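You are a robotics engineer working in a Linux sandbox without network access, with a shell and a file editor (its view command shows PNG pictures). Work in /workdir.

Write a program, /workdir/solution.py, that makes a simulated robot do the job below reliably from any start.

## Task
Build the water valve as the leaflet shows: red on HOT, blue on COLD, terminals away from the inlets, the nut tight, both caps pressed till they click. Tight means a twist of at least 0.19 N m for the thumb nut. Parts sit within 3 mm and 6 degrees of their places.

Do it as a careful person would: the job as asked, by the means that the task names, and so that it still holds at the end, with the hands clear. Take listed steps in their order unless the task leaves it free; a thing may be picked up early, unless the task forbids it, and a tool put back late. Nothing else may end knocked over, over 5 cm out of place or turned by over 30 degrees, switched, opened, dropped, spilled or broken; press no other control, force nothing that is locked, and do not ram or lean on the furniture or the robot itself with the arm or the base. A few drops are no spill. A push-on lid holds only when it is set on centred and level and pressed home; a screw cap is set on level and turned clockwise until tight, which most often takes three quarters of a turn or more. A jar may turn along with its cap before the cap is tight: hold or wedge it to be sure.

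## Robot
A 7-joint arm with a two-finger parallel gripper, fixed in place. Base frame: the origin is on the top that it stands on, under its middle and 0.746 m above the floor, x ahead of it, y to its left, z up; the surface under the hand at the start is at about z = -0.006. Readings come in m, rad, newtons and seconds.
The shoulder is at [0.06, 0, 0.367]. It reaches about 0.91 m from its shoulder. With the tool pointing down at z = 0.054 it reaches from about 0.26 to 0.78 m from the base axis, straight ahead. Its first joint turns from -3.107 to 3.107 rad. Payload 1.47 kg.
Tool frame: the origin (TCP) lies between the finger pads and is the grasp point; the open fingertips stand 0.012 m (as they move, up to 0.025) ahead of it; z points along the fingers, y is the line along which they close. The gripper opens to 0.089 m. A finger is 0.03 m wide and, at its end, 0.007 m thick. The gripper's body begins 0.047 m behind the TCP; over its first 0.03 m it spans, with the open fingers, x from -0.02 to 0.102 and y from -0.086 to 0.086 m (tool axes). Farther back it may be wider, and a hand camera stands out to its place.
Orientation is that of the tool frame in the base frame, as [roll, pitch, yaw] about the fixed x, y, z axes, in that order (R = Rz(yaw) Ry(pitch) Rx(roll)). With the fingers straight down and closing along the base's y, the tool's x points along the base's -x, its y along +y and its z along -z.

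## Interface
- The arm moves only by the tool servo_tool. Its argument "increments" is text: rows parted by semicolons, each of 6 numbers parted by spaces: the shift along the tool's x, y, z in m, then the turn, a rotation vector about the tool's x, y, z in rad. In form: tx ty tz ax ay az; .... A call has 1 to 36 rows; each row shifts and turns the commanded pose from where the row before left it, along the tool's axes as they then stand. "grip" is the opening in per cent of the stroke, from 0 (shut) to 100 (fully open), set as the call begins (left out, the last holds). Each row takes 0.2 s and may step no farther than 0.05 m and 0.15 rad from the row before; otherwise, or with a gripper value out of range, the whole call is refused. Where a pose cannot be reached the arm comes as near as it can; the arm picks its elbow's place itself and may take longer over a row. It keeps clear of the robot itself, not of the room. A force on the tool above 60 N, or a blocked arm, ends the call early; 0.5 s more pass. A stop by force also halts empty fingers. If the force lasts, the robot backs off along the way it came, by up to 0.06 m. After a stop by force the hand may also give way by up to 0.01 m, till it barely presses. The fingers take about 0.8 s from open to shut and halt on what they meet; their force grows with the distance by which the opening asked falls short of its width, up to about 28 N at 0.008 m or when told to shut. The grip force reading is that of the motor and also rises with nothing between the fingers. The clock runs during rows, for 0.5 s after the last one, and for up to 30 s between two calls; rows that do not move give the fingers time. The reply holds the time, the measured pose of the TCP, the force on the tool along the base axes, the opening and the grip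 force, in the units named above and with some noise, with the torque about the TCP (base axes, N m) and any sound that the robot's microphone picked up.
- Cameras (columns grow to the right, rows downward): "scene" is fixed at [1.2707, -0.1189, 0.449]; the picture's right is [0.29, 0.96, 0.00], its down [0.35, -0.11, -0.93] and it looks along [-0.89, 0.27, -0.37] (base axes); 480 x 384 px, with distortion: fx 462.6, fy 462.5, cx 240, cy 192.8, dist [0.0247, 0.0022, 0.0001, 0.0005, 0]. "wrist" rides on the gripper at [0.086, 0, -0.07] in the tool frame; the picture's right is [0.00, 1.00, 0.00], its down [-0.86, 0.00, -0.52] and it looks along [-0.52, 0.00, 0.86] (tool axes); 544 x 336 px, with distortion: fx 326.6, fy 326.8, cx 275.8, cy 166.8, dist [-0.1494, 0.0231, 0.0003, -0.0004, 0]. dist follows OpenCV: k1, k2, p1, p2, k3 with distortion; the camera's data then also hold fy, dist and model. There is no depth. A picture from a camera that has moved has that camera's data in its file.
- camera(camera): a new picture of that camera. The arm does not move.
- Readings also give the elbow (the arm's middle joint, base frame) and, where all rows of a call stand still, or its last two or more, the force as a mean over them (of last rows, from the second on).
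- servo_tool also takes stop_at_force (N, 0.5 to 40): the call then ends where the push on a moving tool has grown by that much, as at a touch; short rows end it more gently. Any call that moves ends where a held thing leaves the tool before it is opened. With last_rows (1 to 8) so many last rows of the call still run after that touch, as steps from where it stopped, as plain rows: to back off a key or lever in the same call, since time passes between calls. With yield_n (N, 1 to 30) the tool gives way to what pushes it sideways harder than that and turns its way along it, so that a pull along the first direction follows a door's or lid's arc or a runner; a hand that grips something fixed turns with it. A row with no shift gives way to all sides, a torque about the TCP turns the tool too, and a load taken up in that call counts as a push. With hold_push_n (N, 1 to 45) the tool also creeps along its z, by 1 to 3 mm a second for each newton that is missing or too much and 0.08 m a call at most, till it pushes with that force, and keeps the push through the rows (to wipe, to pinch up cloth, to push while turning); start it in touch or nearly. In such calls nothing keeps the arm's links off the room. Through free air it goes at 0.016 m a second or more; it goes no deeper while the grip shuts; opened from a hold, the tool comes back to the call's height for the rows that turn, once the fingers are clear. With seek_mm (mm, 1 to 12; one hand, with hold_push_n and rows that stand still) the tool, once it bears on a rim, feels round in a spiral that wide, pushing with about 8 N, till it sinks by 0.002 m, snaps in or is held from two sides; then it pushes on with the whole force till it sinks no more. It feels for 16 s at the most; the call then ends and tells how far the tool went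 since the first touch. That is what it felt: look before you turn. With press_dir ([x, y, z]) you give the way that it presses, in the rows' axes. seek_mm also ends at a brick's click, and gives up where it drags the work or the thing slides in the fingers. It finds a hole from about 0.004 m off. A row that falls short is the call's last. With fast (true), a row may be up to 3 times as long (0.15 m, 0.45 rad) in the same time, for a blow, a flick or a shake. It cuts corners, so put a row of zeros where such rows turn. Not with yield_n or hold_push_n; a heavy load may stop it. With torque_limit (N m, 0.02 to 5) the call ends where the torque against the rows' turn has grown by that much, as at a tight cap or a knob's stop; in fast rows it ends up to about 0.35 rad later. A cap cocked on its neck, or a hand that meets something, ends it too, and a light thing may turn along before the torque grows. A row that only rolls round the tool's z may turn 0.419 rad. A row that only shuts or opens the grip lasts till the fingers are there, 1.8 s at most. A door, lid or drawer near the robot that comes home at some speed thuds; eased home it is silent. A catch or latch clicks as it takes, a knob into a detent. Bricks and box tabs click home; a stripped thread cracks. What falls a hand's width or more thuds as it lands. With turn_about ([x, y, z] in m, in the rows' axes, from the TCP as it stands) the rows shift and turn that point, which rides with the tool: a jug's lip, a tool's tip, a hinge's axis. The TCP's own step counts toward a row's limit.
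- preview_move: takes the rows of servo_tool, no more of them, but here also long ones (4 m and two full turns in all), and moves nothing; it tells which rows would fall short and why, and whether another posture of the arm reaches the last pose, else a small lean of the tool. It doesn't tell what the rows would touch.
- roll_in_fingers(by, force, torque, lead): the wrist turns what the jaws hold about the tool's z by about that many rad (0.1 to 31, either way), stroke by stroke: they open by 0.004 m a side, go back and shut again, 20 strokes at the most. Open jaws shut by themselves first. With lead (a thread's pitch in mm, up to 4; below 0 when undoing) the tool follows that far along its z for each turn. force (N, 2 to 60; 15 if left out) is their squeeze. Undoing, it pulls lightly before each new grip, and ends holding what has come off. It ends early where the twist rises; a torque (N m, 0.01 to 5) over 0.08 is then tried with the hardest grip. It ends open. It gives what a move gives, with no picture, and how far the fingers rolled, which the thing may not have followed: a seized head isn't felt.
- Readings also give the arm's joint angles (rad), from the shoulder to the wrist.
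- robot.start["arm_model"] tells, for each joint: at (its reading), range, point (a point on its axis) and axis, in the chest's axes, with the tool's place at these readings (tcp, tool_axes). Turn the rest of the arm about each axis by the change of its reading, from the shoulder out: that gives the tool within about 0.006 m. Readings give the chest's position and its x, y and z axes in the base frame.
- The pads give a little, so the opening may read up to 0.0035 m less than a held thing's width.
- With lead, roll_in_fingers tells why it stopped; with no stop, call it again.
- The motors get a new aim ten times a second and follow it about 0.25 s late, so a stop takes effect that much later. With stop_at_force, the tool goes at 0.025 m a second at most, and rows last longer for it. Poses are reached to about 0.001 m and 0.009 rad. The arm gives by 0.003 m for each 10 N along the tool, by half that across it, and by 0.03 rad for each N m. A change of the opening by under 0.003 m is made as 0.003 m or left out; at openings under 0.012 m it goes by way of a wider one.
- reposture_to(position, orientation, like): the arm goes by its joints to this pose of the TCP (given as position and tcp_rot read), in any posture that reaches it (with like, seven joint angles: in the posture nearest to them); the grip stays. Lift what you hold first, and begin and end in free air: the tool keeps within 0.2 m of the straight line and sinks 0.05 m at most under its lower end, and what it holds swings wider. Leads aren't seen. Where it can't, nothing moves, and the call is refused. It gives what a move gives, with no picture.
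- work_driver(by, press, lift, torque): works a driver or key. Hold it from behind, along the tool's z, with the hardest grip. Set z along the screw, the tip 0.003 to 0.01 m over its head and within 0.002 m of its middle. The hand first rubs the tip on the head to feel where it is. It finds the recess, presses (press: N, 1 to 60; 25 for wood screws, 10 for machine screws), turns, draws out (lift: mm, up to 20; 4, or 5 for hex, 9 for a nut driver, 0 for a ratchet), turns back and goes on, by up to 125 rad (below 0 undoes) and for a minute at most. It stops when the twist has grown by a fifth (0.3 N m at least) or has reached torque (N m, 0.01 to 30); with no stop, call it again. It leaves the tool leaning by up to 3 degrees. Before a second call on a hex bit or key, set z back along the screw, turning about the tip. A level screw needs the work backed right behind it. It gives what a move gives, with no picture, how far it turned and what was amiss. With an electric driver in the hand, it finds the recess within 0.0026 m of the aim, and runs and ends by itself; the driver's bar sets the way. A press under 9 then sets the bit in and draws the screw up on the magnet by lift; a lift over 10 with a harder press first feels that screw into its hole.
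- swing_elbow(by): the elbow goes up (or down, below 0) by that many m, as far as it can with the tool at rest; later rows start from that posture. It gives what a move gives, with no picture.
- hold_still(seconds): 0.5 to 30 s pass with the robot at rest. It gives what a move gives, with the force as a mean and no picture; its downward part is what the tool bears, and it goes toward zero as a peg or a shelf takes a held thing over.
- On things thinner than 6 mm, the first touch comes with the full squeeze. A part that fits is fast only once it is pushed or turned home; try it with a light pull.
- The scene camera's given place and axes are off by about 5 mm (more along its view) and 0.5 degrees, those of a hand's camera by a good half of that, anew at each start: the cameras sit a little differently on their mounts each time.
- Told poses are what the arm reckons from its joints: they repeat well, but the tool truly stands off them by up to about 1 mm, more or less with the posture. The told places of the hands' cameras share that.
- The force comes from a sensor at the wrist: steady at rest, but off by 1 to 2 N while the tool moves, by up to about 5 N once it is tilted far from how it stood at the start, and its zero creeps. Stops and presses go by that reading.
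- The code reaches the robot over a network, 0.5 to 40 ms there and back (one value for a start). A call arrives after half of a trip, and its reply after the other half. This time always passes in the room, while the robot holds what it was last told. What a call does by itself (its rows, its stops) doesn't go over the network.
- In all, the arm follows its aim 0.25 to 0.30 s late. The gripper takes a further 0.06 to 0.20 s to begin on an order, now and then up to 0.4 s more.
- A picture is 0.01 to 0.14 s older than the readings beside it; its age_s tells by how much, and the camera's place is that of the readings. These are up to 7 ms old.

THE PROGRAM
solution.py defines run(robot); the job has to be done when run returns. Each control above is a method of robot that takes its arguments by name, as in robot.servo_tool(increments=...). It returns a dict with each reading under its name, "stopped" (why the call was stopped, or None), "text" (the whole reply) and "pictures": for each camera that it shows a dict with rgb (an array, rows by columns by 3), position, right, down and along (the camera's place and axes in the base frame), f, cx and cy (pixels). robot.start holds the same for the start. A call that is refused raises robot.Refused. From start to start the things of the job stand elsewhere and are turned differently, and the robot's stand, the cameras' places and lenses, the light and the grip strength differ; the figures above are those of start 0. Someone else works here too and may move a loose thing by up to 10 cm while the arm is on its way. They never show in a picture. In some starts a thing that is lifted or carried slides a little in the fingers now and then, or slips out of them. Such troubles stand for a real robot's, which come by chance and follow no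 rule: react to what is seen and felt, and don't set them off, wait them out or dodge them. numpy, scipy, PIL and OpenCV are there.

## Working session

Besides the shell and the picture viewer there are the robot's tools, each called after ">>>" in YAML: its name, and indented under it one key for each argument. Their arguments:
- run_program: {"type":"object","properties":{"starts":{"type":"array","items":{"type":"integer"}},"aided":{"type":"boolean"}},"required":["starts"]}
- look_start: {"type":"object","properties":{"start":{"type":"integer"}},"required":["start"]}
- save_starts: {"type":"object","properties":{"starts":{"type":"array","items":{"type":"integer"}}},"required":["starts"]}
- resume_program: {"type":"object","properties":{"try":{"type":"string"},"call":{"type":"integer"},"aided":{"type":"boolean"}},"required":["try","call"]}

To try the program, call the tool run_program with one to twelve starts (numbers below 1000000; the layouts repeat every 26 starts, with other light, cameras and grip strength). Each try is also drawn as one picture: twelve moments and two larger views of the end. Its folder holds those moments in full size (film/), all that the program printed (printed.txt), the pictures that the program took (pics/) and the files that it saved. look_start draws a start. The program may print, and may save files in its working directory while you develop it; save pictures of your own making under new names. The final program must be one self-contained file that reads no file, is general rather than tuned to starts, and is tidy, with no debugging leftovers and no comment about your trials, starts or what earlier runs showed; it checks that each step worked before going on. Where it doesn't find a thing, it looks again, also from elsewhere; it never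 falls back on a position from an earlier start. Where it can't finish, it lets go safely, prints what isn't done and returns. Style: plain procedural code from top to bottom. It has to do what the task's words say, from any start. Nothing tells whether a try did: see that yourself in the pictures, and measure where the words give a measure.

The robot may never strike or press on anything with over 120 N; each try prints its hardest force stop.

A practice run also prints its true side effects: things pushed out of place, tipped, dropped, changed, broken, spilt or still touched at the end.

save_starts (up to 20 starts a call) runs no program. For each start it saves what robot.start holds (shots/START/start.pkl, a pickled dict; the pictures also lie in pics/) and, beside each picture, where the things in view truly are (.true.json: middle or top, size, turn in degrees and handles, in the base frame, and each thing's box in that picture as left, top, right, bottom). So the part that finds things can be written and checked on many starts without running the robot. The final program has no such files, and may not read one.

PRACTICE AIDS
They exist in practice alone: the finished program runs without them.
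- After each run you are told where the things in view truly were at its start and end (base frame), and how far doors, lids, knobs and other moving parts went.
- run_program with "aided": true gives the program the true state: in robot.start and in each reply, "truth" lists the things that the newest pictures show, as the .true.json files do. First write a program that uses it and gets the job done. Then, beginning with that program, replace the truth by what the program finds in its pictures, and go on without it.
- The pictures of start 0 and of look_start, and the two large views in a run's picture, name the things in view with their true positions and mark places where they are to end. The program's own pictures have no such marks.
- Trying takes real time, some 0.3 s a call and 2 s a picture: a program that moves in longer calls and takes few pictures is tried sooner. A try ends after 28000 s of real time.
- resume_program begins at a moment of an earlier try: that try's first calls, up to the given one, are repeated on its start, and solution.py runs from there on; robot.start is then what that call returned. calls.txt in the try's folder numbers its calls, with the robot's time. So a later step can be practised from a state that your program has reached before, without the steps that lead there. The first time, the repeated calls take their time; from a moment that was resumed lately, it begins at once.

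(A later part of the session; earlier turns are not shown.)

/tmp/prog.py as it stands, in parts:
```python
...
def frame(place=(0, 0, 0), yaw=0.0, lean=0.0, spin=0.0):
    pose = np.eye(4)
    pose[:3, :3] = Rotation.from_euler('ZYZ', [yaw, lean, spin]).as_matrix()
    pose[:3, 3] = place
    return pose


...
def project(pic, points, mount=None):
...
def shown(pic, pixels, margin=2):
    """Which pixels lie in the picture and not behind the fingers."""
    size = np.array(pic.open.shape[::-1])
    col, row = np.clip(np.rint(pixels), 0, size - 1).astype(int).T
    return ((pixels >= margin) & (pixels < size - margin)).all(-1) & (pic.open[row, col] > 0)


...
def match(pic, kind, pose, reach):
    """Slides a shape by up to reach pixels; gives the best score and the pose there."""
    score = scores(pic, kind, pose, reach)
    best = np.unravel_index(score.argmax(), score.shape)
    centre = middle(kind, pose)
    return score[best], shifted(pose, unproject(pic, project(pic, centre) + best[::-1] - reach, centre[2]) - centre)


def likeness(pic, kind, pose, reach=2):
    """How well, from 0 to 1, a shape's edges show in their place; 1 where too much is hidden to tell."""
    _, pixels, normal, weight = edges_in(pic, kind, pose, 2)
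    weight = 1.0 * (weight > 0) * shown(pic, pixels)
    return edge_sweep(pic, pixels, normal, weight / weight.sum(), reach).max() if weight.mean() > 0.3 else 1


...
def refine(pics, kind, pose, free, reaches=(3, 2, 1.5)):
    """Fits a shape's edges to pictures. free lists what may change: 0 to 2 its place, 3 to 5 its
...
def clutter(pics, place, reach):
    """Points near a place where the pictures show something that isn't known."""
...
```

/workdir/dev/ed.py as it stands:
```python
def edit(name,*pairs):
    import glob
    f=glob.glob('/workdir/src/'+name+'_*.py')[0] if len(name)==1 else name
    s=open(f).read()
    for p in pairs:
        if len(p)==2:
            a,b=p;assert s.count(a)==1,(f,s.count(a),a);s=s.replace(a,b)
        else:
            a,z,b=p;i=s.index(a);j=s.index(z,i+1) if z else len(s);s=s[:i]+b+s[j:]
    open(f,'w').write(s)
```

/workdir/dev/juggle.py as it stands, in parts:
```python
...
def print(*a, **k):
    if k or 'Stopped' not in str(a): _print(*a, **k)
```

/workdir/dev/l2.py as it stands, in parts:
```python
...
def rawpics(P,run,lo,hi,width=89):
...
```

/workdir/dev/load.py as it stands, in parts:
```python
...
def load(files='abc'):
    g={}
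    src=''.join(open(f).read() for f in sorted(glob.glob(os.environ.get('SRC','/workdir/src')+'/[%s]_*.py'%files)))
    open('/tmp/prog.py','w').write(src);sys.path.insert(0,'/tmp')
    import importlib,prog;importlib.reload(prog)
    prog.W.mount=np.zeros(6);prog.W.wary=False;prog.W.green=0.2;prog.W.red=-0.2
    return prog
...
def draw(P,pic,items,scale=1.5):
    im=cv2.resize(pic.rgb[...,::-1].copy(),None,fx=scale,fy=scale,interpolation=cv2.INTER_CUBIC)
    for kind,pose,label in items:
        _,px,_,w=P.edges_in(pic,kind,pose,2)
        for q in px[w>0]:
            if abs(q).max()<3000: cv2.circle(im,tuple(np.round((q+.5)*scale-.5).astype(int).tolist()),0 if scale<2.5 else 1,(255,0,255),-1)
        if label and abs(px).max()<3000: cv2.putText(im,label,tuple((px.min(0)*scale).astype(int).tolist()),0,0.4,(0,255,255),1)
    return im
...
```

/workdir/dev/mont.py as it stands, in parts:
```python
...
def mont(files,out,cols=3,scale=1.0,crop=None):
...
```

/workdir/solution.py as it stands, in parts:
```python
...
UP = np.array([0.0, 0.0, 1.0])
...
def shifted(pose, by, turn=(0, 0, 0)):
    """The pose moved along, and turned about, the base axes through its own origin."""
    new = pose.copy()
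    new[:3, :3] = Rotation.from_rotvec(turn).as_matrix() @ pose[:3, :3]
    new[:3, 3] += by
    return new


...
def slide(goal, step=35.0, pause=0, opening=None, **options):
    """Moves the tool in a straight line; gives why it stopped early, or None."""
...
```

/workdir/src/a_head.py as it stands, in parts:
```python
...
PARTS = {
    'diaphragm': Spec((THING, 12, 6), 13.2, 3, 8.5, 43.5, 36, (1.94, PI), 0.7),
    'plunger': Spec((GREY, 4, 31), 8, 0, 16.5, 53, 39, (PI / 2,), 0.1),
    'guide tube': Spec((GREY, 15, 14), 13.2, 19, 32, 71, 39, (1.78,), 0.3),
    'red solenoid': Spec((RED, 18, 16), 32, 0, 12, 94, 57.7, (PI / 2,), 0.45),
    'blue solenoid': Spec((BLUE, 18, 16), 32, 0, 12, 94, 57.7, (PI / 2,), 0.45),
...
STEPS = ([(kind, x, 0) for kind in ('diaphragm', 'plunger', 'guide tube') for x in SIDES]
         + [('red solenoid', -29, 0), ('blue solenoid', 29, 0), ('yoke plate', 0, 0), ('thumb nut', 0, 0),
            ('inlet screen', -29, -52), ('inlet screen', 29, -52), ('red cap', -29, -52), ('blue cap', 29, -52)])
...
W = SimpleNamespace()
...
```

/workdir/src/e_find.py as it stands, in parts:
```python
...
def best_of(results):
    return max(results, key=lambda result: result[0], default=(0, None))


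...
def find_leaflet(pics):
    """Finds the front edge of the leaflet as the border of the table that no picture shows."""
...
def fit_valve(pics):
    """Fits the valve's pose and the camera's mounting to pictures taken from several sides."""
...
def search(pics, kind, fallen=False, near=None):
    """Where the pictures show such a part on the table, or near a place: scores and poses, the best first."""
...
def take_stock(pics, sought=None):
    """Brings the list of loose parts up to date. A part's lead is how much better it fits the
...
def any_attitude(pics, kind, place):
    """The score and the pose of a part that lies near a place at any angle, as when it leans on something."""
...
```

```bash
cd /workdir/dev; cp ../solution.py final_032.py; cat build.py; cat > e.py <<'EOF'
from ed import edit
edit('f',("""    slide(shifted(tool, 10 * UP), step=5, stop_at_force=4) or slide(shifted(tool, -4 * UP), step=1, stop_at_force=2.5)
""","""    if not slide(shifted(tool, 10 * UP), step=5, stop_at_force=4):
        slide(shifted(tool, -4 * UP), step=1, stop_at_force=2.5)
"""))
EOF
python3 e.py
for f in ../src/*.py; do echo "$f: first: $(head -c 20 $f | od -c | head -1)  last: $(tail -c 4 $f | od -c | head -1)"; done
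```

```text
import sys,glob,re
src=''.join(open(f).read() for f in sorted(glob.glob('/workdir/src/[a-z]_*.py')))
if 'final' in sys.argv:
    src=''.join(l for l in src.splitlines(True) if not l.rstrip().endswith('#D'))
else:
    src=''.join((l.replace('print(','dprint(',1) if l.rstrip().endswith('#D') else l) for l in src.splitlines(True))
    for f in sys.argv[1:]: src+='\n'+open(f).read()
    src+=open('/workdir/dev/tail.py').read()
compile(src,'s','exec');open('/workdir/solution.py','w').write(src);print(len(src.splitlines()),'lines')
../src/a_head.py: first: 0000000   "   "   "   B   u   i   l   d   s       t   h   e       w   a  last: 0000000   "  \n  \n  \n
../src/b_geo.py: first: 0000000   #       -   -   -   -   -   -   -   -   -   -   -   -   -   -  last: 0000000   )  \n  \n  \n
../src/c_see.py: first: 0000000   #       -   -   -   -   -   -   -   -   -   -   -   -   -   -  last: 0000000   e  \n  \n  \n
../src/d_move.py: first: 0000000   #       -   -   -   -   -   -   -   -   -   -   -   -   -   -  last: 0000000   s   e  \n  \n
../src/e_find.py: first: 0000000   #       -   -   -   -   -   -   -   -   -   -   -   -   -   -  last: 0000000   d   '   )  \n
../src/f_pick.py: first: 0000000  \n   #       -   -   -   -   -   -   -   -   -   -   -   -   -  last: 0000000   '   )  \n  \n
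../src/g_fit.py: first: 0000000  \n   #       -   -   -   -   -   -   -   -   -   -   -   -   -  last: 0000000   '   )  \n  \n
../src/z_run.py: first: 0000000  \n   d   e   f       l   o   o   k   _   r   o   u   n   d   (  last: 0000000   u   r   n  \n
```

```bash
cd /workdir/dev; echo >> ../src/d_move.py; echo >> ../src/e_find.py; python3 build.py final; diff final_032.py ../solution.py; cp ../solution.py final_033.py; grep -n -B3 '^# -----' ../solution.py | cat -A | cut -c1-60 | head -40
```

```text
1484 lines
686a687
> 
1044a1046
> 
1271c1273,1274
<     slide(shifted(tool, 10 * UP), step=5, stop_at_force=4) or slide(shifted(tool, -4 * UP), step=1, stop_at_force=2.5)
---
>     if not slide(shifted(tool, 10 * UP), step=5, stop_at_force=4):
>         slide(shifted(tool, -4 * UP), step=1, stop_at_force=2.5)
104-    """A step went wrong, but may be tried again."""$
105-$
106-$
107:# ------------------------------------------------------
--$
249-    return pose @ frame(UP * height_of(kind), lean=PI)$
250-$
251-$
252:# ------------------------------------------------------
--$
483-    return [unproject(pic, peak[::-1], height) for peak 
484-$
485-$
486:# ------------------------------------------------------
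--$
685-    return pose$
686-$
687-$
688:# ------------------------------------------------------
--$
1044-    raise Trouble('it was not found')$
1045-$
1046-$
1047:# -----------------------------------------------------
--$
1295-    raise Trouble('it could not be stood up')$
1296-$
1297-$
1298:# -----------------------------------------------------
```

>>> run_program:
  starts: [91,92,93,94,95,96,97,98]

```text
start 91: the program ran to its end; ended at 1062 s after 621 calls; force stops 0; side effects: none; picture: runs/033_start91/film.png
truly, at the start (base frame, m): valve diaphragm middle [0.416, -0.163, 0.004], turned -177.0 degrees; valve plunger middle [0.257, -0.245, 0.011], turned -108.0 degrees; guide tube middle [0.47, -0.277, 0.023], turned -93.0 degrees; red solenoid middle [0.75, -0.299, 0.008], turned 91.0 degrees; inlet screen middle [0.316, -0.172, 0.006], turned -8.0 degrees; valve diaphragm middle [0.355, -0.135, 0.004], turned -154.0 degrees; valve plunger middle [0.392, -0.042, 0.011], turned 102.0 degrees; guide tube middle [0.297, 0.168, 0.023], turned 106.0 degrees; blue solenoid middle [0.608, -0.417, 0.008], turned 159.0 degrees; inlet screen middle [0.461, 0.012, 0.006], turned 171.0 degrees; yoke plate middle [0.695, -0.219, 0.009], turned -72.0 degrees; red dust cap middle [0.409, -0.252, 0.008], turned 139.0 degrees; blue dust cap middle [0.665, -0.337, 0.008], turned 149.0 degrees; thumb nut middle [0.434, -0.375, 0.004], turned 101.0 degrees; plate rest middle [0.695, -0.219, 0.001], turned -72.0 degrees; plunger holder middle [0.393, 0.056, 0.002], turned -40.0 degrees
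truly, at the end (base frame, m): guide tube middle [0.482, -0.081, 0.062], turned -83.0 degrees; red solenoid middle [0.487, -0.076, 0.066], turned -38.0 degrees; guide tube middle [0.528, -0.118, 0.062], turned 49.0 degrees; blue solenoid middle [0.533, -0.112, 0.066], turned -37.0 degrees; yoke plate middle [0.505, -0.1, 0.081], turned -38.0 degrees; red dust cap middle [0.449, -0.121, 0.058], turned -131.0 degrees; blue dust cap middle [0.494, -0.158, 0.058], turned -131.0 degrees; thumb nut middle [0.505, -0.099, 0.091], turned 135.0 degrees; plate rest middle [0.695, -0.219, 0.001], turned -72.0 degrees; leaflet middle [0.639, 0.069, 0.128], turned -40.0 degrees; plunger holder middle [0.393, 0.056, 0.002], turned -40.0 degrees
red solenoid: it is no longer where it was seen; trying again
All parts are fitted.

start 92: the program ran to its end; ended at 1212 s after 755 calls; force stops 0; side effects: none; picture: runs/033_start92/film.png
truly, at the start (base frame, m): valve diaphragm middle [0.582, 0.362, 0.001], turned 40.0 degrees; valve plunger middle [0.402, 0.107, 0.008], turned 31.0 degrees; guide tube middle [0.392, 0.193, 0.02], turned -72.0 degrees; red solenoid middle [0.51, 0.1, 0.005], turned 5.0 degrees; inlet screen middle [0.238, 0.393, 0.003], turned 30.0 degrees; valve diaphragm middle [0.289, 0.17, 0.001], turned 141.0 degrees; valve plunger middle [0.366, 0.046, 0.008], turned -174.0 degrees; guide tube middle [0.509, 0.356, 0.02], turned 74.0 degrees; blue solenoid middle [0.571, 0.038, 0.005], turned 126.0 degrees; inlet screen middle [0.433, 0.301, 0.003], turned 174.0 degrees; yoke plate middle [0.779, 0.295, 0.006], turned -7.0 degrees; red dust cap middle [0.864, 0.122, 0.005], turned 10.0 degrees; blue dust cap middle [0.64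, 0.148, 0.005], turned 101.0 degrees; thumb nut middle [0.821, 0.178, 0.001], turned 166.0 degrees; plunger holder middle [0.362, 0.323, -0.001], turned -1.0 degrees; leaflet middle [0.562, 0.528, 0.125], turned 6.0 degrees
truly, at the end (base frame, m): guide tube middle [0.575, 0.271, 0.059], turned -79.0 degrees; red solenoid middle [0.516, 0.279, 0.063], turned 4.0 degrees; guide tube middle [0.517, 0.271, 0.059], turned 54.0 degrees; blue solenoid middle [0.575, 0.279, 0.063], turned 2.0 degrees; yoke plate middle [0.546, 0.271, 0.078], turned 0.0 degrees; red dust cap middle [0.516, 0.22, 0.055], turned 91.0 degrees; blue dust cap middle [0.574, 0.219, 0.055], turned -180.0 degrees; thumb nut middle [0.546, 0.272, 0.088], turned 86.0 degrees; plate rest middle [0.779, 0.295, -0.002], turned -7.0 degrees; plunger holder middle [0.362, 0.323, -0.001], turned -1.0 degrees; leaflet middle [0.562, 0.528, 0.125], turned 6.0 degrees
diaphragm: it slipped out of the fingers; trying again
thumb nut: it slipped out of the fingers; trying again
All parts are fitted.

start 93: the program ran to its end; ended at 1049 s after 594 calls; force stops 0; side effects: none; picture: runs/033_start93/film.png
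truly, at the start (base frame, m): valve diaphragm middle [0.111, 0.431, -0.001], turned -68.0 degrees; valve plunger middle [0.357, 0.112, 0.006], turned 146.0 degrees; guide tube middle [0.245, 0.152, 0.018], turned 77.0 degrees; red solenoid middle [0.624, 0.226, 0.003], turned 32.0 degrees; inlet screen middle [0.403, -0.026, 0.002], turned -6.0 degrees; valve diaphragm middle [0.293, 0.222, -0.001], turned -106.0 degrees; valve plunger middle [0.171, 0.206, 0.006], turned -38.0 degrees; guide tube middle [0.347, 0.32, 0.018], turned 144.0 degrees; blue solenoid middle [0.543, 0.078, 0.003], turned 111.0 degrees; inlet screen middle [0.346, 0.064, 0.002], turned 58.0 degrees; yoke plate middle [0.601, 0.312, 0.004], turned -24.0 degrees; red dust cap middle [0.811, 0.283, 0.003], turned 26.0 degrees; blue dust cap middle [0.734, 0.242, 0.003], turned -98.0 degrees; thumb nut middle [0.608, -0.021, -0.001], turned -116.0 degrees; plate rest middle [0.601, 0.312, -0.004], turned -24.0 degrees; plunger holder middle [0.239, 0.296, -0.003], turned 0.0 degrees
truly, at the end (base frame, m): guide tube middle [0.395, 0.248, 0.057], turned 59.0 degrees; red solenoid middle [0.395, 0.255, 0.061], turned -1.0 degrees; guide tube middle [0.452, 0.246, 0.057], turned 125.0 degrees; blue solenoid middle [0.453, 0.253, 0.061], turned -2.0 degrees; yoke plate middle [0.424, 0.247, 0.076], turned -1.0 degrees; red dust cap middle [0.394, 0.195, 0.053], turned 96.0 degrees; blue dust cap middle [0.452, 0.194, 0.053], turned -28.0 degrees; thumb nut middle [0.424, 0.246, 0.086], turned -133.0 degrees; plate rest middle [0.601, 0.312, -0.004], turned -24.0 degrees; plunger holder middle [0.239, 0.296, -0.003], turned 0.0 degrees; leaflet middle [0.536, 0.469, 0.123], turned 3.0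 degrees
All parts are fitted.

start 94: the program ran to its end; ended at 1655 s after 1150 calls; force stops 0; side effects: none; picture: runs/033_start94/film.png
truly, at the start (base frame, m): valve diaphragm middle [0.21, 0.41, 0.003], turned -6.0 degrees; valve plunger middle [0.166, 0.398, 0.01], turned -112.0 degrees; guide tube middle [0.316, 0.092, 0.022], turned 44.0 degrees; red solenoid middle [0.592, 0.235, 0.007], turned 10.0 degrees; inlet screen middle [0.305, -0.004, 0.005], turned -73.0 degrees; valve diaphragm middle [0.339, 0.163, 0.003], turned -67.0 degrees; valve plunger middle [0.374, 0.197, 0.01], turned 45.0 degrees; guide tube middle [0.246, 0.039, 0.022], turned -174.0 degrees; blue solenoid middle [0.47, 0.148, 0.007], turned 119.0 degrees; inlet screen middle [0.355, 0.371, 0.005], turned 34.0 degrees; yoke plate middle [0.507, 0.418, 0.008], turned 26.0 degrees; red dust cap middle [0.489, 0.294, 0.007], turned 94.0 degrees; blue dust cap middle [0.623, 0.081, 0.007], turned -17.0 degrees; thumb nut middle [0.596, 0.372, 0.003], turned -127.0 degrees
truly, at the end (base frame, m): guide tube middle [0.308, 0.288, 0.061], turned 47.0 degrees; red solenoid middle [0.307, 0.295, 0.065], turned 2.0 degrees; inlet screen middle [0.31, 0.236, 0.055], turned 7.0 degrees; guide tube middle [0.366, 0.291, 0.061], turned -160.0 degrees; blue solenoid middle [0.366, 0.298, 0.065], turned 3.0 degrees; inlet screen middle [0.257, 0.099, 0.004], turned 114.0 degrees; yoke plate middle [0.337, 0.289, 0.079], turned 3.0 degrees; red dust cap middle [0.489, 0.294, 0.007], turned 94.0 degrees; blue dust cap middle [0.623, 0.081, 0.007], turned -17.0 degrees; thumb nut middle [0.337, 0.289, 0.089], turned -145.0 degrees; plunger holder middle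 [0.149, 0.33, 0.001], turned 3.0 degrees; leaflet middle [0.269, 0.562, 0.127], turned 4.0 degrees; plate rest middle [0.326, 0.36, 0.0], turned 43.0 degrees
yoke plate: it slipped out of the fingers; trying again
Stopped: it was not found. Not fitted: inlet screen, red cap, blue cap

start 95: the program ran to its end; ended at 1315 s after 795 calls; force stops 0; side effects: none; picture: runs/033_start95/film.png
truly, at the start (base frame, m): valve diaphragm middle [0.55, 0.006, 0.007], turned 107.0 degrees; valve plunger middle [0.433, 0.009, 0.014], turned 134.0 degrees; guide tube middle [0.408, -0.27, 0.026], turned -110.0 degrees; red solenoid middle [0.519, -0.241, 0.011], turned -143.0 degrees; inlet screen middle [0.606, -0.107, 0.01], turned 73.0 degrees; valve diaphragm middle [0.654, 0.104, 0.007], turned -37.0 degrees; valve plunger middle [0.614, -0.159, 0.014], turned 153.0 degrees; guide tube middle [0.533, 0.106, 0.026], turned -79.0 degrees; blue solenoid middle [0.176, -0.066, 0.011], turned 37.0 degrees; inlet screen middle [0.863, -0.171, 0.01], turned 173.0 degrees; yoke plate middle [0.275, -0.202, 0.012], turned -155.0 degrees; red dust cap middle [0.371, -0.117, 0.011], turned -122.0 degrees; blue dust cap middle [0.425, 0.061, 0.011], turned 136.0 degrees; thumb nut middle [0.326, 0.082, 0.007], turned -146.0 degrees; plate rest middle [0.275, -0.202, 0.004], turned -155.0 degrees; leaflet middle [0.407, -0.417, 0.131], turned 173.0 degrees
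truly, at the end (base frame, m): guide tube middle [0.449, -0.15, 0.065], turned -96.0 degrees; red solenoid middle [0.505, -0.163, 0.069], turned 174.0 degrees; guide tube middle [0.505, -0.156, 0.065], turned -115.0 degrees; blue solenoid middle [0.448, -0.157, 0.069], turned 174.0 degrees; yoke plate middle [0.477, -0.152, 0.084], turned 174.0 degrees; red dust cap middle [0.511, -0.104, 0.061], turned -37.0 degrees; blue dust cap middle [0.454, -0.098, 0.061], turned 34.0 degrees; thumb nut middle [0.477, -0.152, 0.094], turned 103.0 degrees; plate rest middle [0.275, -0.202, 0.004], turned -155.0 degrees; plunger holder middle [0.656, -0.22, 0.014], turned 174.0 degrees; leaflet middle [0.407, -0.417, 0.131], turned 173.0 degrees
red solenoid: it slipped out of the fingers; trying again
All parts are fitted.

start 96: the program ran to its end; ended at 2328 s after 1629 calls; force stops 0; side effects: none; picture: runs/033_start96/film.png
truly, at the start (base frame, m): 
truly, at the end (base frame, m): 
plunger: the fingers shut to 0 mm; trying again
plunger: it is no longer where it was seen; trying again
plunger: it is no longer where it was seen; trying again
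thumb nut: it slipped out of the fingers; trying again
All parts are fitted.

start 97: the program ran to its end; ended at 1247 s after 741 calls; force stops 0; side effects: none; picture: runs/033_start97/film.png
truly, at the start (base frame, m): 
truly, at the end (base frame, m): 
red solenoid: it is no longer where it was seen; trying again
blue solenoid: it is no longer where it was seen; trying again
blue solenoid: it is no longer where it was seen; trying again
blue solenoid: it is no longer where it was seen; trying again
blue solenoid: it is no longer where it was seen; trying again
All parts are fitted.

start 98: the program ran to its end; ended at 1138 s after 694 calls; force stops 0; side effects: none; picture: runs/033_start98/film.png
truly, at the start (base frame, m): valve diaphragm middle [0.275, 0.079, -0.001], turned 79.0 degrees; valve plunger middle [0.359, 0.017, 0.006], turned -120.0 degrees; guide tube middle [0.507, 0.237, 0.018], turned 92.0 degrees; red solenoid middle [0.538, 0.15, 0.003], turned 103.0 degrees; inlet screen middle [0.152, 0.112, 0.002], turned -31.0 degrees; valve diaphragm middle [0.342, 0.301, -0.001], turned -160.0 degrees; guide tube middle [0.224, 0.16, 0.018], turned 20.0 degrees; blue solenoid middle [0.508, 0.012, 0.003], turned -137.0 degrees; inlet screen middle [0.35, 0.057, 0.002], turned -128.0 degrees; yoke plate middle [0.61, 0.249, 0.004], turned 7.0 degrees; red dust cap middle [0.738, 0.177, 0.003], turned 50.0 degrees; blue dust cap middle [0.408, 0.069, 0.003], turned -41.0 degrees; thumb nut middle [0.663, 0.017, -0.001], turned 86.0 degrees
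truly, at the end (base frame, m): guide tube middle [0.383, 0.184, 0.057], turned 79.0 degrees; red solenoid middle [0.384, 0.191, 0.061], turned -3.0 degrees; guide tube middle [0.442, 0.179, 0.057], turned -6.0 degrees; blue solenoid middle [0.442, 0.187, 0.061], turned -6.0 degrees; yoke plate middle [0.412, 0.181, 0.076], turned -4.0 degrees; red dust cap middle [0.378, 0.133, 0.053], turned 122.0 degrees; blue dust cap middle [0.436, 0.127, 0.053], turned 133.0 degrees; thumb nut middle [0.412, 0.182, 0.086], turned 105.0 degrees; plate rest middle [0.61, 0.249, -0.004], turned 7.0 degrees; plunger holder middle [0.232, 0.247, 0.006], turned -5.0 degrees; leaflet middle [0.544, 0.418, 0.123], turned -7.0 degrees
All parts are fitted.
```

View /workdir/runs/033_start94/film.png

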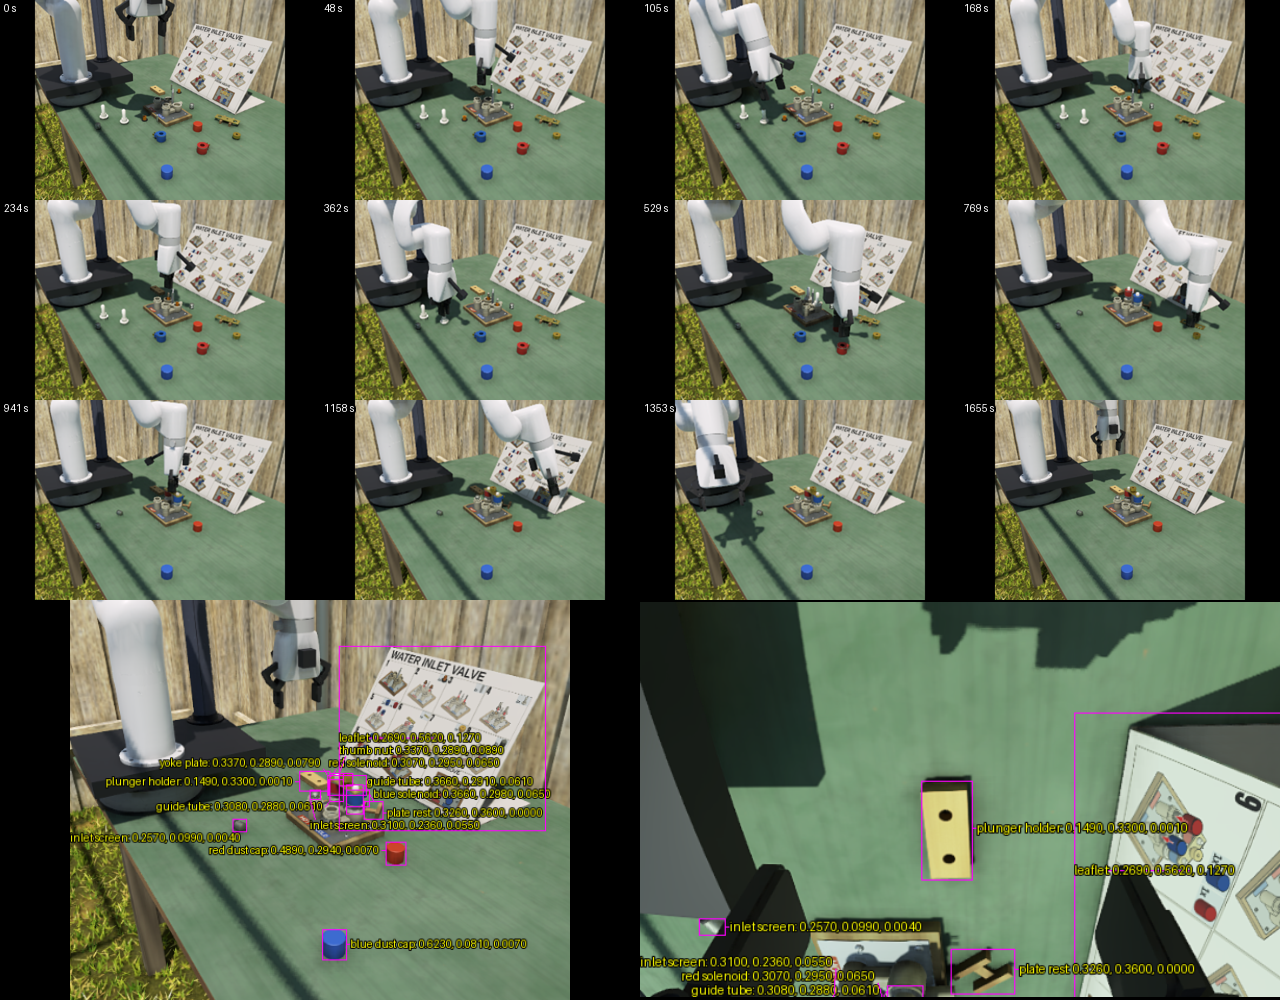

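```bash
cd /workdir; ls runs/033_start94 | head; ls runs/033_start94/pics | wc -l; ls runs/033_start94/pics | head -6; head -20 runs/033_start94/calls.txt | cut -c1-250; cat dev/l2.py; ls dev; cat dev/tail.py
```

```text
calls.txt
film
film.png
pics
printed.txt
solution.py
490
000_scene.json
000_scene.png
000_wrist.json
000_wrist.png
005_wrist.json
005_wrist.png
1 1.0 s servo_tool
2 4.3 s reposture_to
3 5.2 s servo_tool
4 5.3 s camera
5 8.0 s reposture_to
6 9.0 s servo_tool
7 9.0 s camera
8 12.8 s reposture_to
9 13.8 s servo_tool
10 13.8 s camera
11 15.3 s reposture_to
12 16.3 s servo_tool
13 16.3 s camera
14 17.8 s reposture_to
15 18.8 s servo_tool
16 18.8 s camera
17 20.4 s reposture_to
18 21.3 s servo_tool
19 21.4 s camera
20 22.8 s reposture_to
import json,glob,cv2,numpy as np
from load import *
def rawpics(P,run,lo,hi,width=89):
    d='/workdir/runs/'+run
    ns=[int(l.split()[0]) for l in open(d+'/calls.txt') if l.split()[-1:]==['camera']]
    fs=sorted(glob.glob(d+'/pics/*_wrist.png'),key=lambda f:int(f.split('/')[-1].split('_')[0]))[1:]
    out=[]
    for n,f in zip(ns,fs):
        if lo<=n<=hi:
            s=json.load(open(f[:-3]+'json'));s['rgb']=cv2.imread(f)[...,::-1]
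            C=np.eye(4);C[:3,:3]=np.transpose([s['right'],s['down'],s['along']]);C[:3,3]=np.array(s['position'])*1000
            M=np.eye(4);M[:3,:3]=P.Rotation.from_matrix(np.transpose([[0,1,0],[-.856,0,-.517],[-.517,0,.856]])).as_matrix();M[:3,3]=(86,0,-70)
            p=P.prepare(s,C@np.linalg.inv(M),width);p.rgb=s['rgb'];p.n=n;out.append(p)
    return out
build.py
calls.py
cfg.py
chk.py
crops.py
drop.py
e.py
e1.py
e2.py
e3.py
e4.py
e5.py
e6.py
ed.py
ev.py
ev2.py
ev3.py
fallen.py
final_018.py
final_032.py
final_033.py
fitdev.py
fp.py
fv.py
g1.py
geo.py
held.py
ins.py
juggle.py
l2.py
lib0.py
load.py
mont.py
pm.py
pm2.py
slid.py
src_v1
src_v2
sv.py
sy.py
t.py
t1.py
t2.py
t2c.py
t3.py
t4.py
t5.py
t6.py
t7.py
t8.py
t9.py
tail.py
tf.py
tg.py
trk.py
ts.py
v0.pkl
v1.py
v2.py
v3.py
v4.py
v5.py
y1.py
y2.py
y3.py
zc.py


import pickle as _pk, time as _time, traceback as _tb, sys as _sys
_LOG = []
_run = run
class _Spy:
    def __init__(self, robot):
        self._r = robot; self.start = robot.start; self.Refused = robot.Refused; self.n = 0
    def __getattr__(self, name):
        f = getattr(self._r, name)
        def call(**k):
            self.n += 1
            st = []; fr = _sys._getframe(1)
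            while fr and fr.f_code.co_name != 'run': st.append('%s:%d' % (fr.f_code.co_name, fr.f_lineno)); fr = fr.f_back
            try: r = f(**k)
            except Exception as e:
                _LOG.append((self.n, name, k, {'refused': str(e)}, st, None)); raise
            q = {a: b for a, b in r.items() if a != 'pictures'}
            if name == 'camera': q['shot'] = {a: b for a, b in r['pictures'][k['camera']].items() if a != 'rgb'}
            _LOG.append((self.n, name, k, q, st, _state() if name == 'camera' else None))
            return r
        return call
def _state():
    import copy
    return copy.deepcopy({a: b for a, b in vars(W).items() if a not in ('robot', 'pics', 'reply', 'overview', 'bare_valve', 'fixtures')})
_out = open('dev.txt', 'w')
def dprint(*a):
    print('#%d' % W.robot.n, *a, file=_out, flush=True)
def run(robot):
    np.set_printoptions(suppress=True, linewidth=200, precision=2)
    t = _time.time(); c = _time.process_time()
    try: _run(_Spy(robot))
    except Exception as e: print('CRASH', repr(e), [(f.name, f.lineno) for f in _tb.extract_tb(e.__traceback__)])
    _pk.dump((_LOG, _state()), open('log.pkl', 'wb'))
    import resource; print('real %d cpu %d mem %d' % (_time.time() - t, _time.process_time() - c, resource.getrusage(0).ru_maxrss / 1024))
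```

```bash
cd /workdir/dev; cat mont.py; cat load.py; awk '$2>560 && $2<900' ../runs/033_start94/calls.txt | awk '{printf "%s:%s:%s ", $1,$2,substr($4,1,3)}'
```

```text
import sys,cv2,numpy as np,glob
def mont(files,out,cols=3,scale=1.0,crop=None):
    ims=[]
    for f in files:
        im=cv2.imread(f) if isinstance(f,str) else f
        if crop: im=im[crop[1]:crop[3],crop[0]:crop[2]]
        im=cv2.resize(im,None,fx=scale,fy=scale,interpolation=cv2.INTER_CUBIC)
        if isinstance(f,str): cv2.putText(im,f.split('/')[-1][:-4],(4,16),0,0.5,(0,255,255),1)
        ims.append(im)
    h=max(i.shape[0] for i in ims);w=max(i.shape[1] for i in ims)
    ims=[cv2.copyMakeBorder(i,0,h-i.shape[0],0,w-i.shape[1],0) for i in ims]
    while len(ims)%cols: ims.append(np.zeros_like(ims[0]))
    cv2.imwrite(out,np.vstack([np.hstack(ims[i:i+cols]) for i in range(0,len(ims),cols)]))
if __name__=='__main__':
    mont(sys.argv[3:],'/tmp/m.png',int(sys.argv[1]),float(sys.argv[2]))
import os,sys,glob,pickle,time,numpy as np,cv2
def load(files='abc'):
    g={}
    src=''.join(open(f).read() for f in sorted(glob.glob(os.environ.get('SRC','/workdir/src')+'/[%s]_*.py'%files)))
    open('/tmp/prog.py','w').write(src);sys.path.insert(0,'/tmp')
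    import importlib,prog;importlib.reload(prog)
    prog.W.mount=np.zeros(6);prog.W.wary=False;prog.W.green=0.2;prog.W.red=-0.2
    return prog
def topic(P,r,m):
    T=np.eye(4);T[:3,:3]=P.Rotation.from_euler('xyz',m['tcp_rot']).as_matrix();T[:3,3]=np.array(m['position'])*1000
    p=P.prepare(r['pictures']['wrist'],T,m['width']*1000);p.rgb=r['pictures']['wrist']['rgb'];p.truth=r.get('truth');p.T=T;return p
def draw(P,pic,items,scale=1.5):
    im=cv2.resize(pic.rgb[...,::-1].copy(),None,fx=scale,fy=scale,interpolation=cv2.INTER_CUBIC)
    for kind,pose,label in items:
        _,px,_,w=P.edges_in(pic,kind,pose,2)
        for q in px[w>0]:
            if abs(q).max()<3000: cv2.circle(im,tuple(np.round((q+.5)*scale-.5).astype(int).tolist()),0 if scale<2.5 else 1,(255,0,255),-1)
        if label and abs(px).max()<3000: cv2.putText(im,label,tuple((px.min(0)*scale).astype(int).tolist()),0,0.4,(0,255,255),1)
    return im
def loadrun(P,name,upto=10**9,only=None):
    d=glob.glob('/workdir/runs/'+name)[0];L,st=pickle.load(open(d+'/log.pkl','rb'))
    files=sorted(glob.glob(d+'/pics/*_wrist.png'),key=lambda f:int(f.split('/')[-1].split('_')[0]))
    files=files[len(files)-sum(1 for l in L if l[1]=='camera'):];pics=[];m=None;i=0;truth=[]
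    vars(P.W).update(st)
    for n,name,k,q,stk,s in L:
        if n>upto: break
        for t in q.get('truth') or []:
            if not any(t['name']==o['name'] and np.linalg.norm(np.subtract(t['centre'],o['centre']))<0.005 for o in truth): truth.append(t)
        if name=='camera':
            if only is None or only(n,stk):
                shot=dict(q['shot'],rgb=cv2.imread(files[i])[...,::-1]);p=topic(P,{'pictures':{'wrist':shot},'truth':q.get('truth')},m);p.n=n;p.stk=stk;p.state=s;pics.append(p)
            i+=1
        elif 'position' in q: m=q
    P.W.pics=pics
    return pics,truth
NAMES={'valve diaphragm':'diaphragm','valve plunger':'plunger','red dust cap':'red cap','blue dust cap':'blue cap'}
def tpos(t):
    c=np.array(t['centre'][:2])*1000;a=np.radians(t['yaw'])
    return c+7.5*np.array([np.sin(a),-np.cos(a)]) if 'sol' in t['name'] else c
np.set_printoptions(suppress=True,linewidth=220,precision=2)
372:560.9:ser 373:561.9:ser 374:563.3:rep 375:566.5:ser 376:566.5:cam 377:567.3:ser 378:568.0:ser 379:570.6:rep 380:573.0:ser 381:573.0:cam 382:574.4:ser 383:575.1:ser 384:577.7:rep 385:578.9:ser 386:578.9:cam 387:579.7:ser 388:580.6:ser 389:582.4:rep 390:583.5:ser 391:583.5:cam 392:590.2:ser 393:591.1:ser 394:592.5:rep 395:594.1:ser 396:596.0:ser 397:596.1:cam 398:598.0:ser 399:599.4:ser 400:599.4:cam 401:601.8:ser 402:603.0:ser 403:605.9:ser 404:607.1:ser 405:610.5:rep 406:611.6:ser 407:611.7:cam 408:612.7:ser 409:618.2:ser 410:619.7:ser 411:621.1:ser 412:622.4:ser 413:626.2:ser 414:627.5:ser 415:628.5:ser 416:630.8:rep 417:632.0:ser 418:632.0:cam 419:632.8:ser 420:633.8:ser 421:635.4:rep 422:636.5:ser 423:636.5:cam 424:637.9:ser 425:638.9:ser 426:641.2:rep 427:642.5:ser 428:642.5:cam 429:643.5:ser 430:645.2:ser 431:647.1:rep 432:649.0:ser 433:649.0:cam 434:651.7:ser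 435:652.6:ser 436:654.0:rep 437:655.6:ser 438:658.0:ser 439:658.0:cam 440:659.8:ser 441:661.3:ser 442:661.3:cam 443:663.0:ser 444:663.0:cam 445:664.5:ser 446:667.1:ser 447:668.1:ser 448:669.0:ser 449:670.5:rep 450:671.6:ser 451:671.7:cam 452:672.5:ser 453:673.6:ser 454:674.7:rep 455:675.8:ser 456:675.8:cam 457:678.2:ser 458:679.2:ser 459:683.1:rep 460:684.1:ser 461:684.1:cam 462:685.8:rep 463:686.7:ser 464:686.8:cam 465:688.3:rep 466:689.2:ser 467:689.3:cam 468:690.9:rep 469:691.9:ser 470:691.9:cam 471:693.4:rep 472:694.3:ser 473:694.4:cam 474:695.3:ser 475:696.7:rep 476:697.7:ser 477:697.7:cam 478:699.4:rep 479:700.3:ser 480:700.3:cam 481:701.9:rep 482:702.8:ser 483:702.9:cam 484:704.5:rep 485:705.5:ser 486:705.5:cam 487:721.9:rep 488:723.0:ser 489:723.0:cam 490:723.8:ser 491:724.8:ser 492:725.8:rep 493:726.9:ser 494:727.0:cam 495:729.5:ser 496:730.5:ser 497:734.5:rep 498:735.9:ser 499:735.9:cam 500:737.1:ser 501:739.1:rep 502:740.4:ser 503:740.4:cam 504:741.8:ser 505:743.6:rep 506:745.0:ser 507:745.0:cam 508:746.4:ser 509:748.2:rep 510:749.5:ser 511:749.6:cam 512:750.9:ser 513:753.9:rep 514:755.3:ser 515:755.3:cam 516:759.4:ser 517:763.1:rep 518:764.7:ser 519:767.4:ser 520:767.5:cam 521:769.1:ser 522:770.6:ser 523:770.6:cam 524:772.4:ser 525:772.4:cam 526:773.8:ser 527:776.7:ser 528:778.0:ser 529:779.9:rep 530:781.1:ser 531:781.1:cam 532:782.2:ser 533:785.6:ser 534:787.4:ser 535:788.5:ser 536:789.9:ser 537:793.7:ser 538:795.1:ser 539:796.0:ser 540:797.5:rep 541:798.6:ser 542:798.7:cam 543:799.5:ser 544:800.4:ser 545:801.6:rep 546:802.7:ser 547:802.7:cam 548:804.5:ser 549:805.5:ser 550:807.0:rep 551:809.1:ser 552:811.2:ser 553:811.3:cam 554:813.3:ser 555:814.8:ser 556:814.8:cam 557:816.5:ser 558:817.8:ser 559:820.8:ser 560:822.7:ser 561:824.7:rep 562:826.7:ser 563:826.7:cam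 564:827.8:ser 565:830.3:ser 566:869.7:rol 567:870.8:ser 568:872.2:ser 
```

```bash
cd /workdir/dev; cat > bycall.py <<'EOF'
import sys,glob,cv2,numpy as np
from mont import mont
def files(run):
    d='/workdir/runs/'+run
    ns=[int(l.split()[0]) for l in open(d+'/calls.txt') if l.split()[-1:]==['camera']]
    fs=sorted(glob.glob(d+'/pics/*_wrist.png'),key=lambda f:int(f.split('/')[-1].split('_')[0]))[1:]
    return dict(zip(ns,fs))
if __name__=='__main__':
    F=files(sys.argv[1]);sel=[]
    for a in sys.argv[4:]:
        lo,_,hi=a.partition('-');sel+=[n for n in F if int(lo)<=n<=int(hi or lo)]
    ims=[]
    for n in sel:
        im=cv2.imread(F[n]);cv2.putText(im,str(n),(4,24),0,0.8,(0,255,255),2);ims.append(im)
    mont(ims,'/tmp/m.png',int(sys.argv[2]),float(sys.argv[3]))
EOF
python3 bycall.py 033_start94 4 0.65 428-456 489-531
```

```text
(no output)
```

View /tmp/m.png

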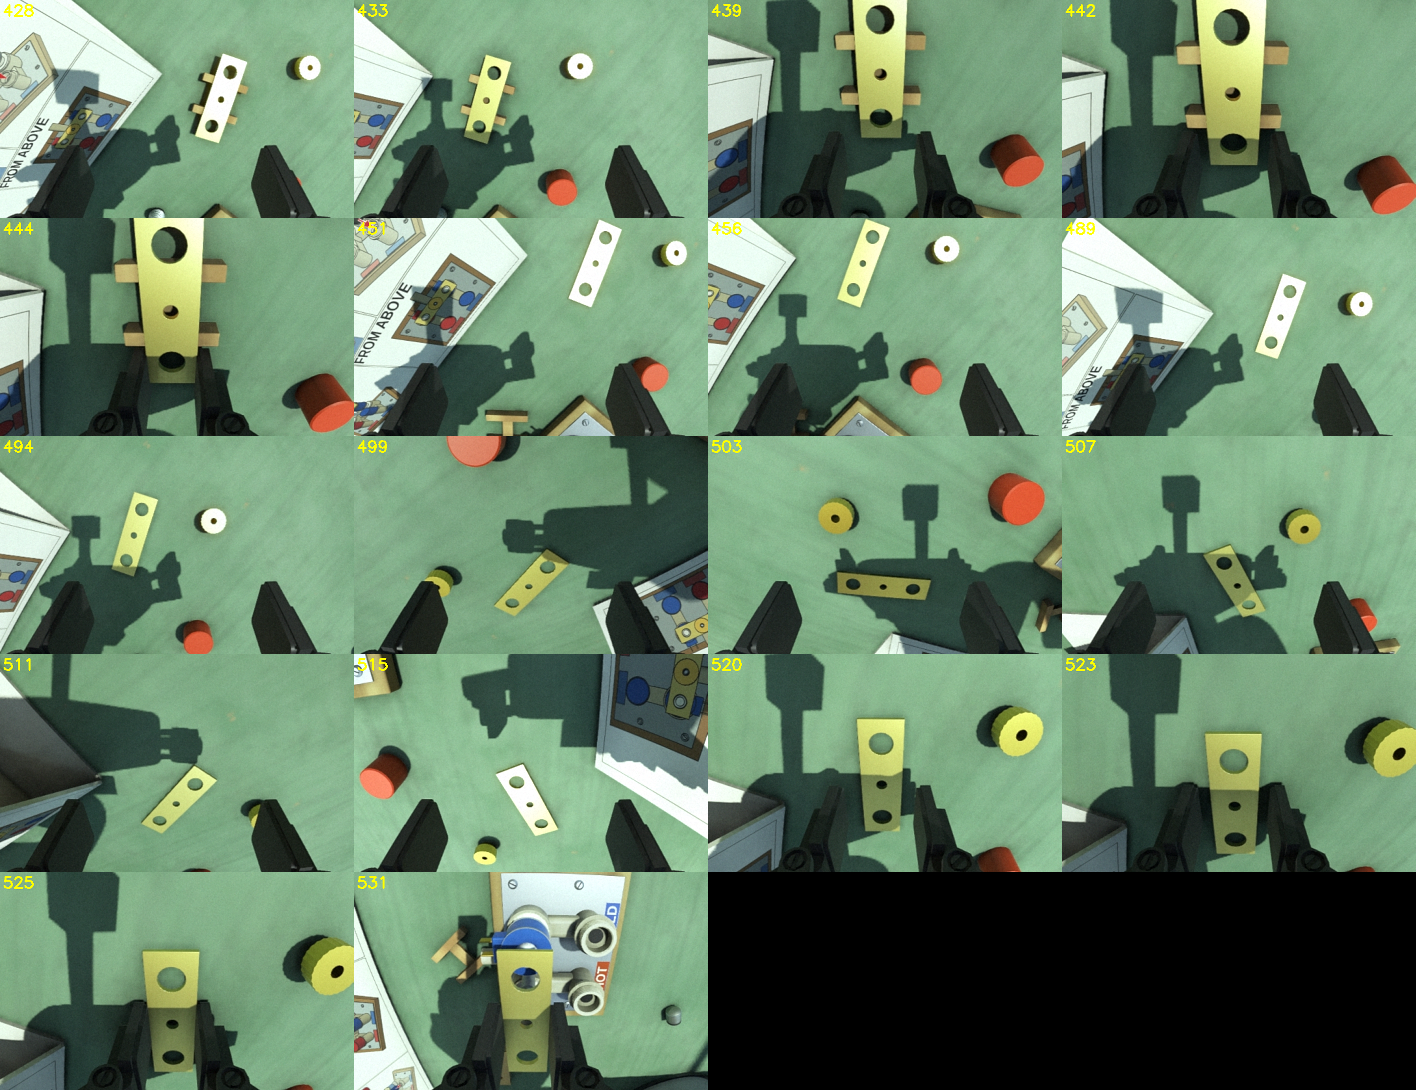

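```bash
cd /workdir/dev; cat > q1.py <<'EOF'
from l2 import *
from mont import mont
P=load('abcdefg');W=P.W
W.table=-5.5
pics=rawpics(P,'033_start94',600,2000)
pt=np.array([257,99,4.])
ims=[]
for p in pics:
    px=P.project(p,pt)
    if P.shown(p,px,10):
        x,y=np.rint(px).astype(int);im=cv2.copyMakeBorder(p.rgb[...,::-1].copy(),40,40,40,40,0)[y+8:y+72,x+8:x+72]
        im=cv2.resize(im,None,fx=2.2,fy=2.2,interpolation=cv2.INTER_CUBIC);cv2.putText(im,str(p.n),(2,12),0,0.45,(0,255,255),1);ims.append(im)
print(len(pics),len(ims))
mont(ims,'/tmp/m.png',10,1)
EOF
python3 q1.py
```

```text
130 34
```

View /tmp/m.png

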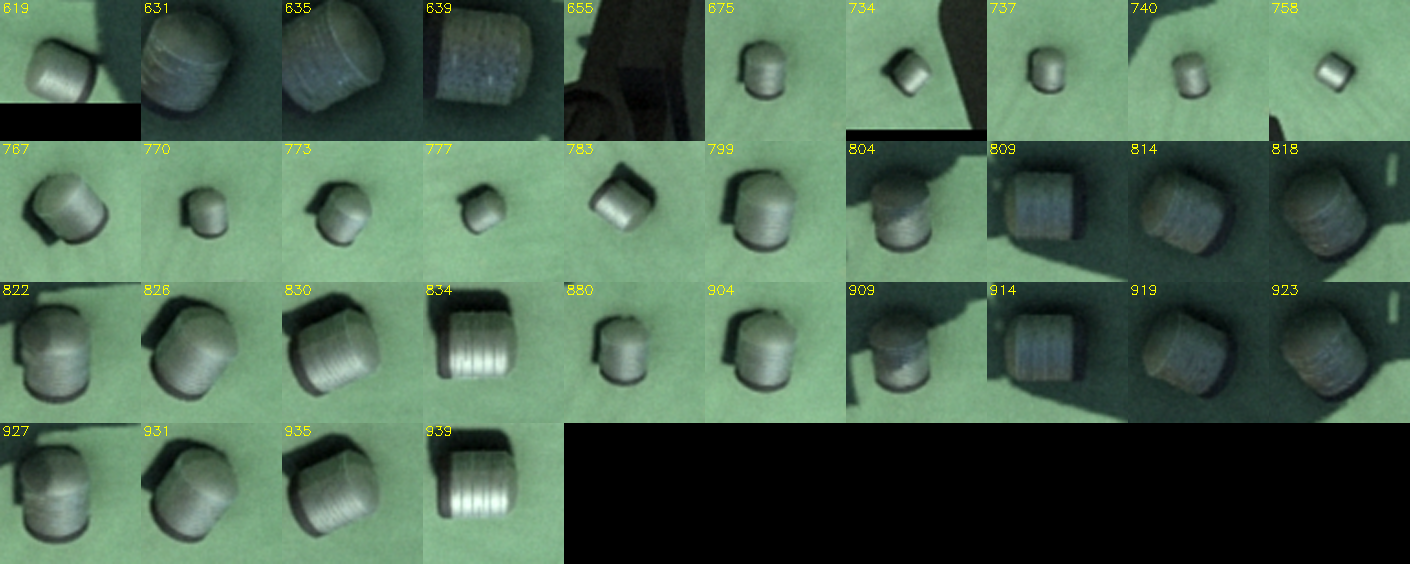

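```bash
cd /workdir/dev; cat > q2.py <<'EOF'
from l2 import *
from mont import mont
def setup(run,valve,yaw,table,files='abcdefg'):
    P=load(files);W=P.W
    vars(W).update(mount=np.zeros(6), table=table, green=0.2, red=-0.2, leaflet=None,heard='', held=None, misses=[], loose=[], fitted=[], astray=set(), wary=False)
    W.valve=P.frame((*valve,table),np.radians(yaw))
    early=rawpics(P,run,0,72)
    close=[p for p in early if p.told[2,3]<340 and abs(p.told[2,2]+0.856)<0.02]
    P.fit_valve(close)
    W.valve=P.refine(close,'valve',P.shifted(W.valve,(table-W.valve[2,3])*P.UP),(0,1,5,6,7,8,9,10,11),(3,2,1.5))
    first=[p for p in early if p.n<=close[-1].n]
    P.find_leaflet(first);P.take_stock(first);W.fixtures=P.KDTree(P.clutter(first,W.valve[:3,3],500));W.overview=first
    return P,W
if __name__=='__main__':
    P,W=setup('033_start94',(337,289),3,-5.6)
    print(W.valve[:3,3],W.mount)
    W.fitted=[(k,W.valve@P.frame((x,y,P.PARTS[k].seat))) for k,x,y in P.STEPS[:11]]
    kind='inlet screen'
    for lo,hi in ((799,834),(904,939)):
        pics=rawpics(P,'033_start94',lo,hi)
        place=np.array([257,99,4.])
        for wary in (False,True):
            W.wary=wary
            res=[f for fallen in (False,True) for f in P.search(pics,kind,fallen,place)]
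            print([(round(s,2),p[:3,3],p[:3,2]) for s,p in res])
            s2,p2=P.any_attitude(pics,kind,place);print('any',s2,p2[:3,3],p2[:3,2])
        pose=P.best_of(res)[1] if res else p2
        print([round(P.match(p,kind,pose,2)[0],2) for p in pics])
        print([round(P.likeness(p,kind,pose,2),2) for p in pics])
    ims=[]
    for p in pics:
        x,y=np.rint(P.project(p,place)).astype(int)
        im=draw(P,p,[(kind,pose,'')],3)[3*y-90:3*y+90,3*x-90:3*x+90]
        L=[cv2.resize(cv2.cvtColor(np.uint8(p.layers[l,P.BORDER+y-30:P.BORDER+y+30,P.BORDER+x-30:P.BORDER+x+30]*2.5),cv2.COLOR_GRAY2BGR),None,fx=3,fy=3,interpolation=0) for l in (P.THING,P.DARK,P.LIGHT)]
        ims.append(np.vstack([im]+L))
    mont(ims,'/tmp/m.png',10,0.8)
EOF
time python3 q2.py
```

```text
leaflet [-55. 185.] 0.03
[336.4  289.08  -5.6 ] [ 3.92  3.13  3.76  5.46  0.95 -2.78]
[(np.float32(0.35), array([256.48, 102.25,  -5.6 ]), array([0., 0., 1.])), (np.float32(0.41), array([246.25,  94.06,   3.8 ]), array([0.9 , 0.43, 0.  ]))]
any 0.40948835 [246.64  94.24   4.37] [0.9  0.44 0.01]
[(np.float64(0.35), array([256.48, 102.25,  -5.6 ]), array([0., 0., 1.])), (np.float64(0.41), array([246.25,  94.06,   3.8 ]), array([0.9 , 0.43, 0.  ]))]
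any 0.40948835015296936 [246.64  94.24   4.37] [0.9  0.44 0.01]
[np.float32(0.39), np.float32(0.38), np.float32(0.37), np.float32(0.36), np.float32(0.4), np.float32(0.47), np.float32(0.43), np.float32(0.41), np.float32(0.4)]
[np.float32(0.56), np.float32(0.6), np.float32(0.55), np.float32(0.52), np.float32(0.61), np.float32(0.62), np.float32(0.58), np.float32(0.54), np.float32(0.41)]
[(np.float32(0.36), array([257.97,  99.62,  -5.6 ]), array([0., 0., 1.])), (np.float32(0.42), array([246.22,  94.04,   3.8 ]), array([0.9 , 0.43, 0.  ]))]
any 0.41531137 [246.55  94.09   4.22] [0.89 0.45 0.03]
[(np.float64(0.36), array([257.97,  99.62,  -5.6 ]), array([0., 0., 1.])), (np.float64(0.42), array([246.22,  94.04,   3.8 ]), array([0.9 , 0.43, 0.  ]))]
any 0.41531136631965637 [246.55  94.09   4.22] [0.89 0.45 0.03]
[np.float32(0.4), np.float32(0.41), np.float32(0.36), np.float32(0.38), np.float32(0.41), np.float32(0.46), np.float32(0.41), np.float32(0.43), np.float32(0.4)]
[np.float32(0.57), np.float32(0.62), np.float32(0.55), np.float32(0.62), np.float32(0.56), np.float32(0.64), np.float32(0.59), np.float32(0.54), np.float32(0.4)]
real	0m34.761s
user	0m36.137s
sys	0m0.172s
```

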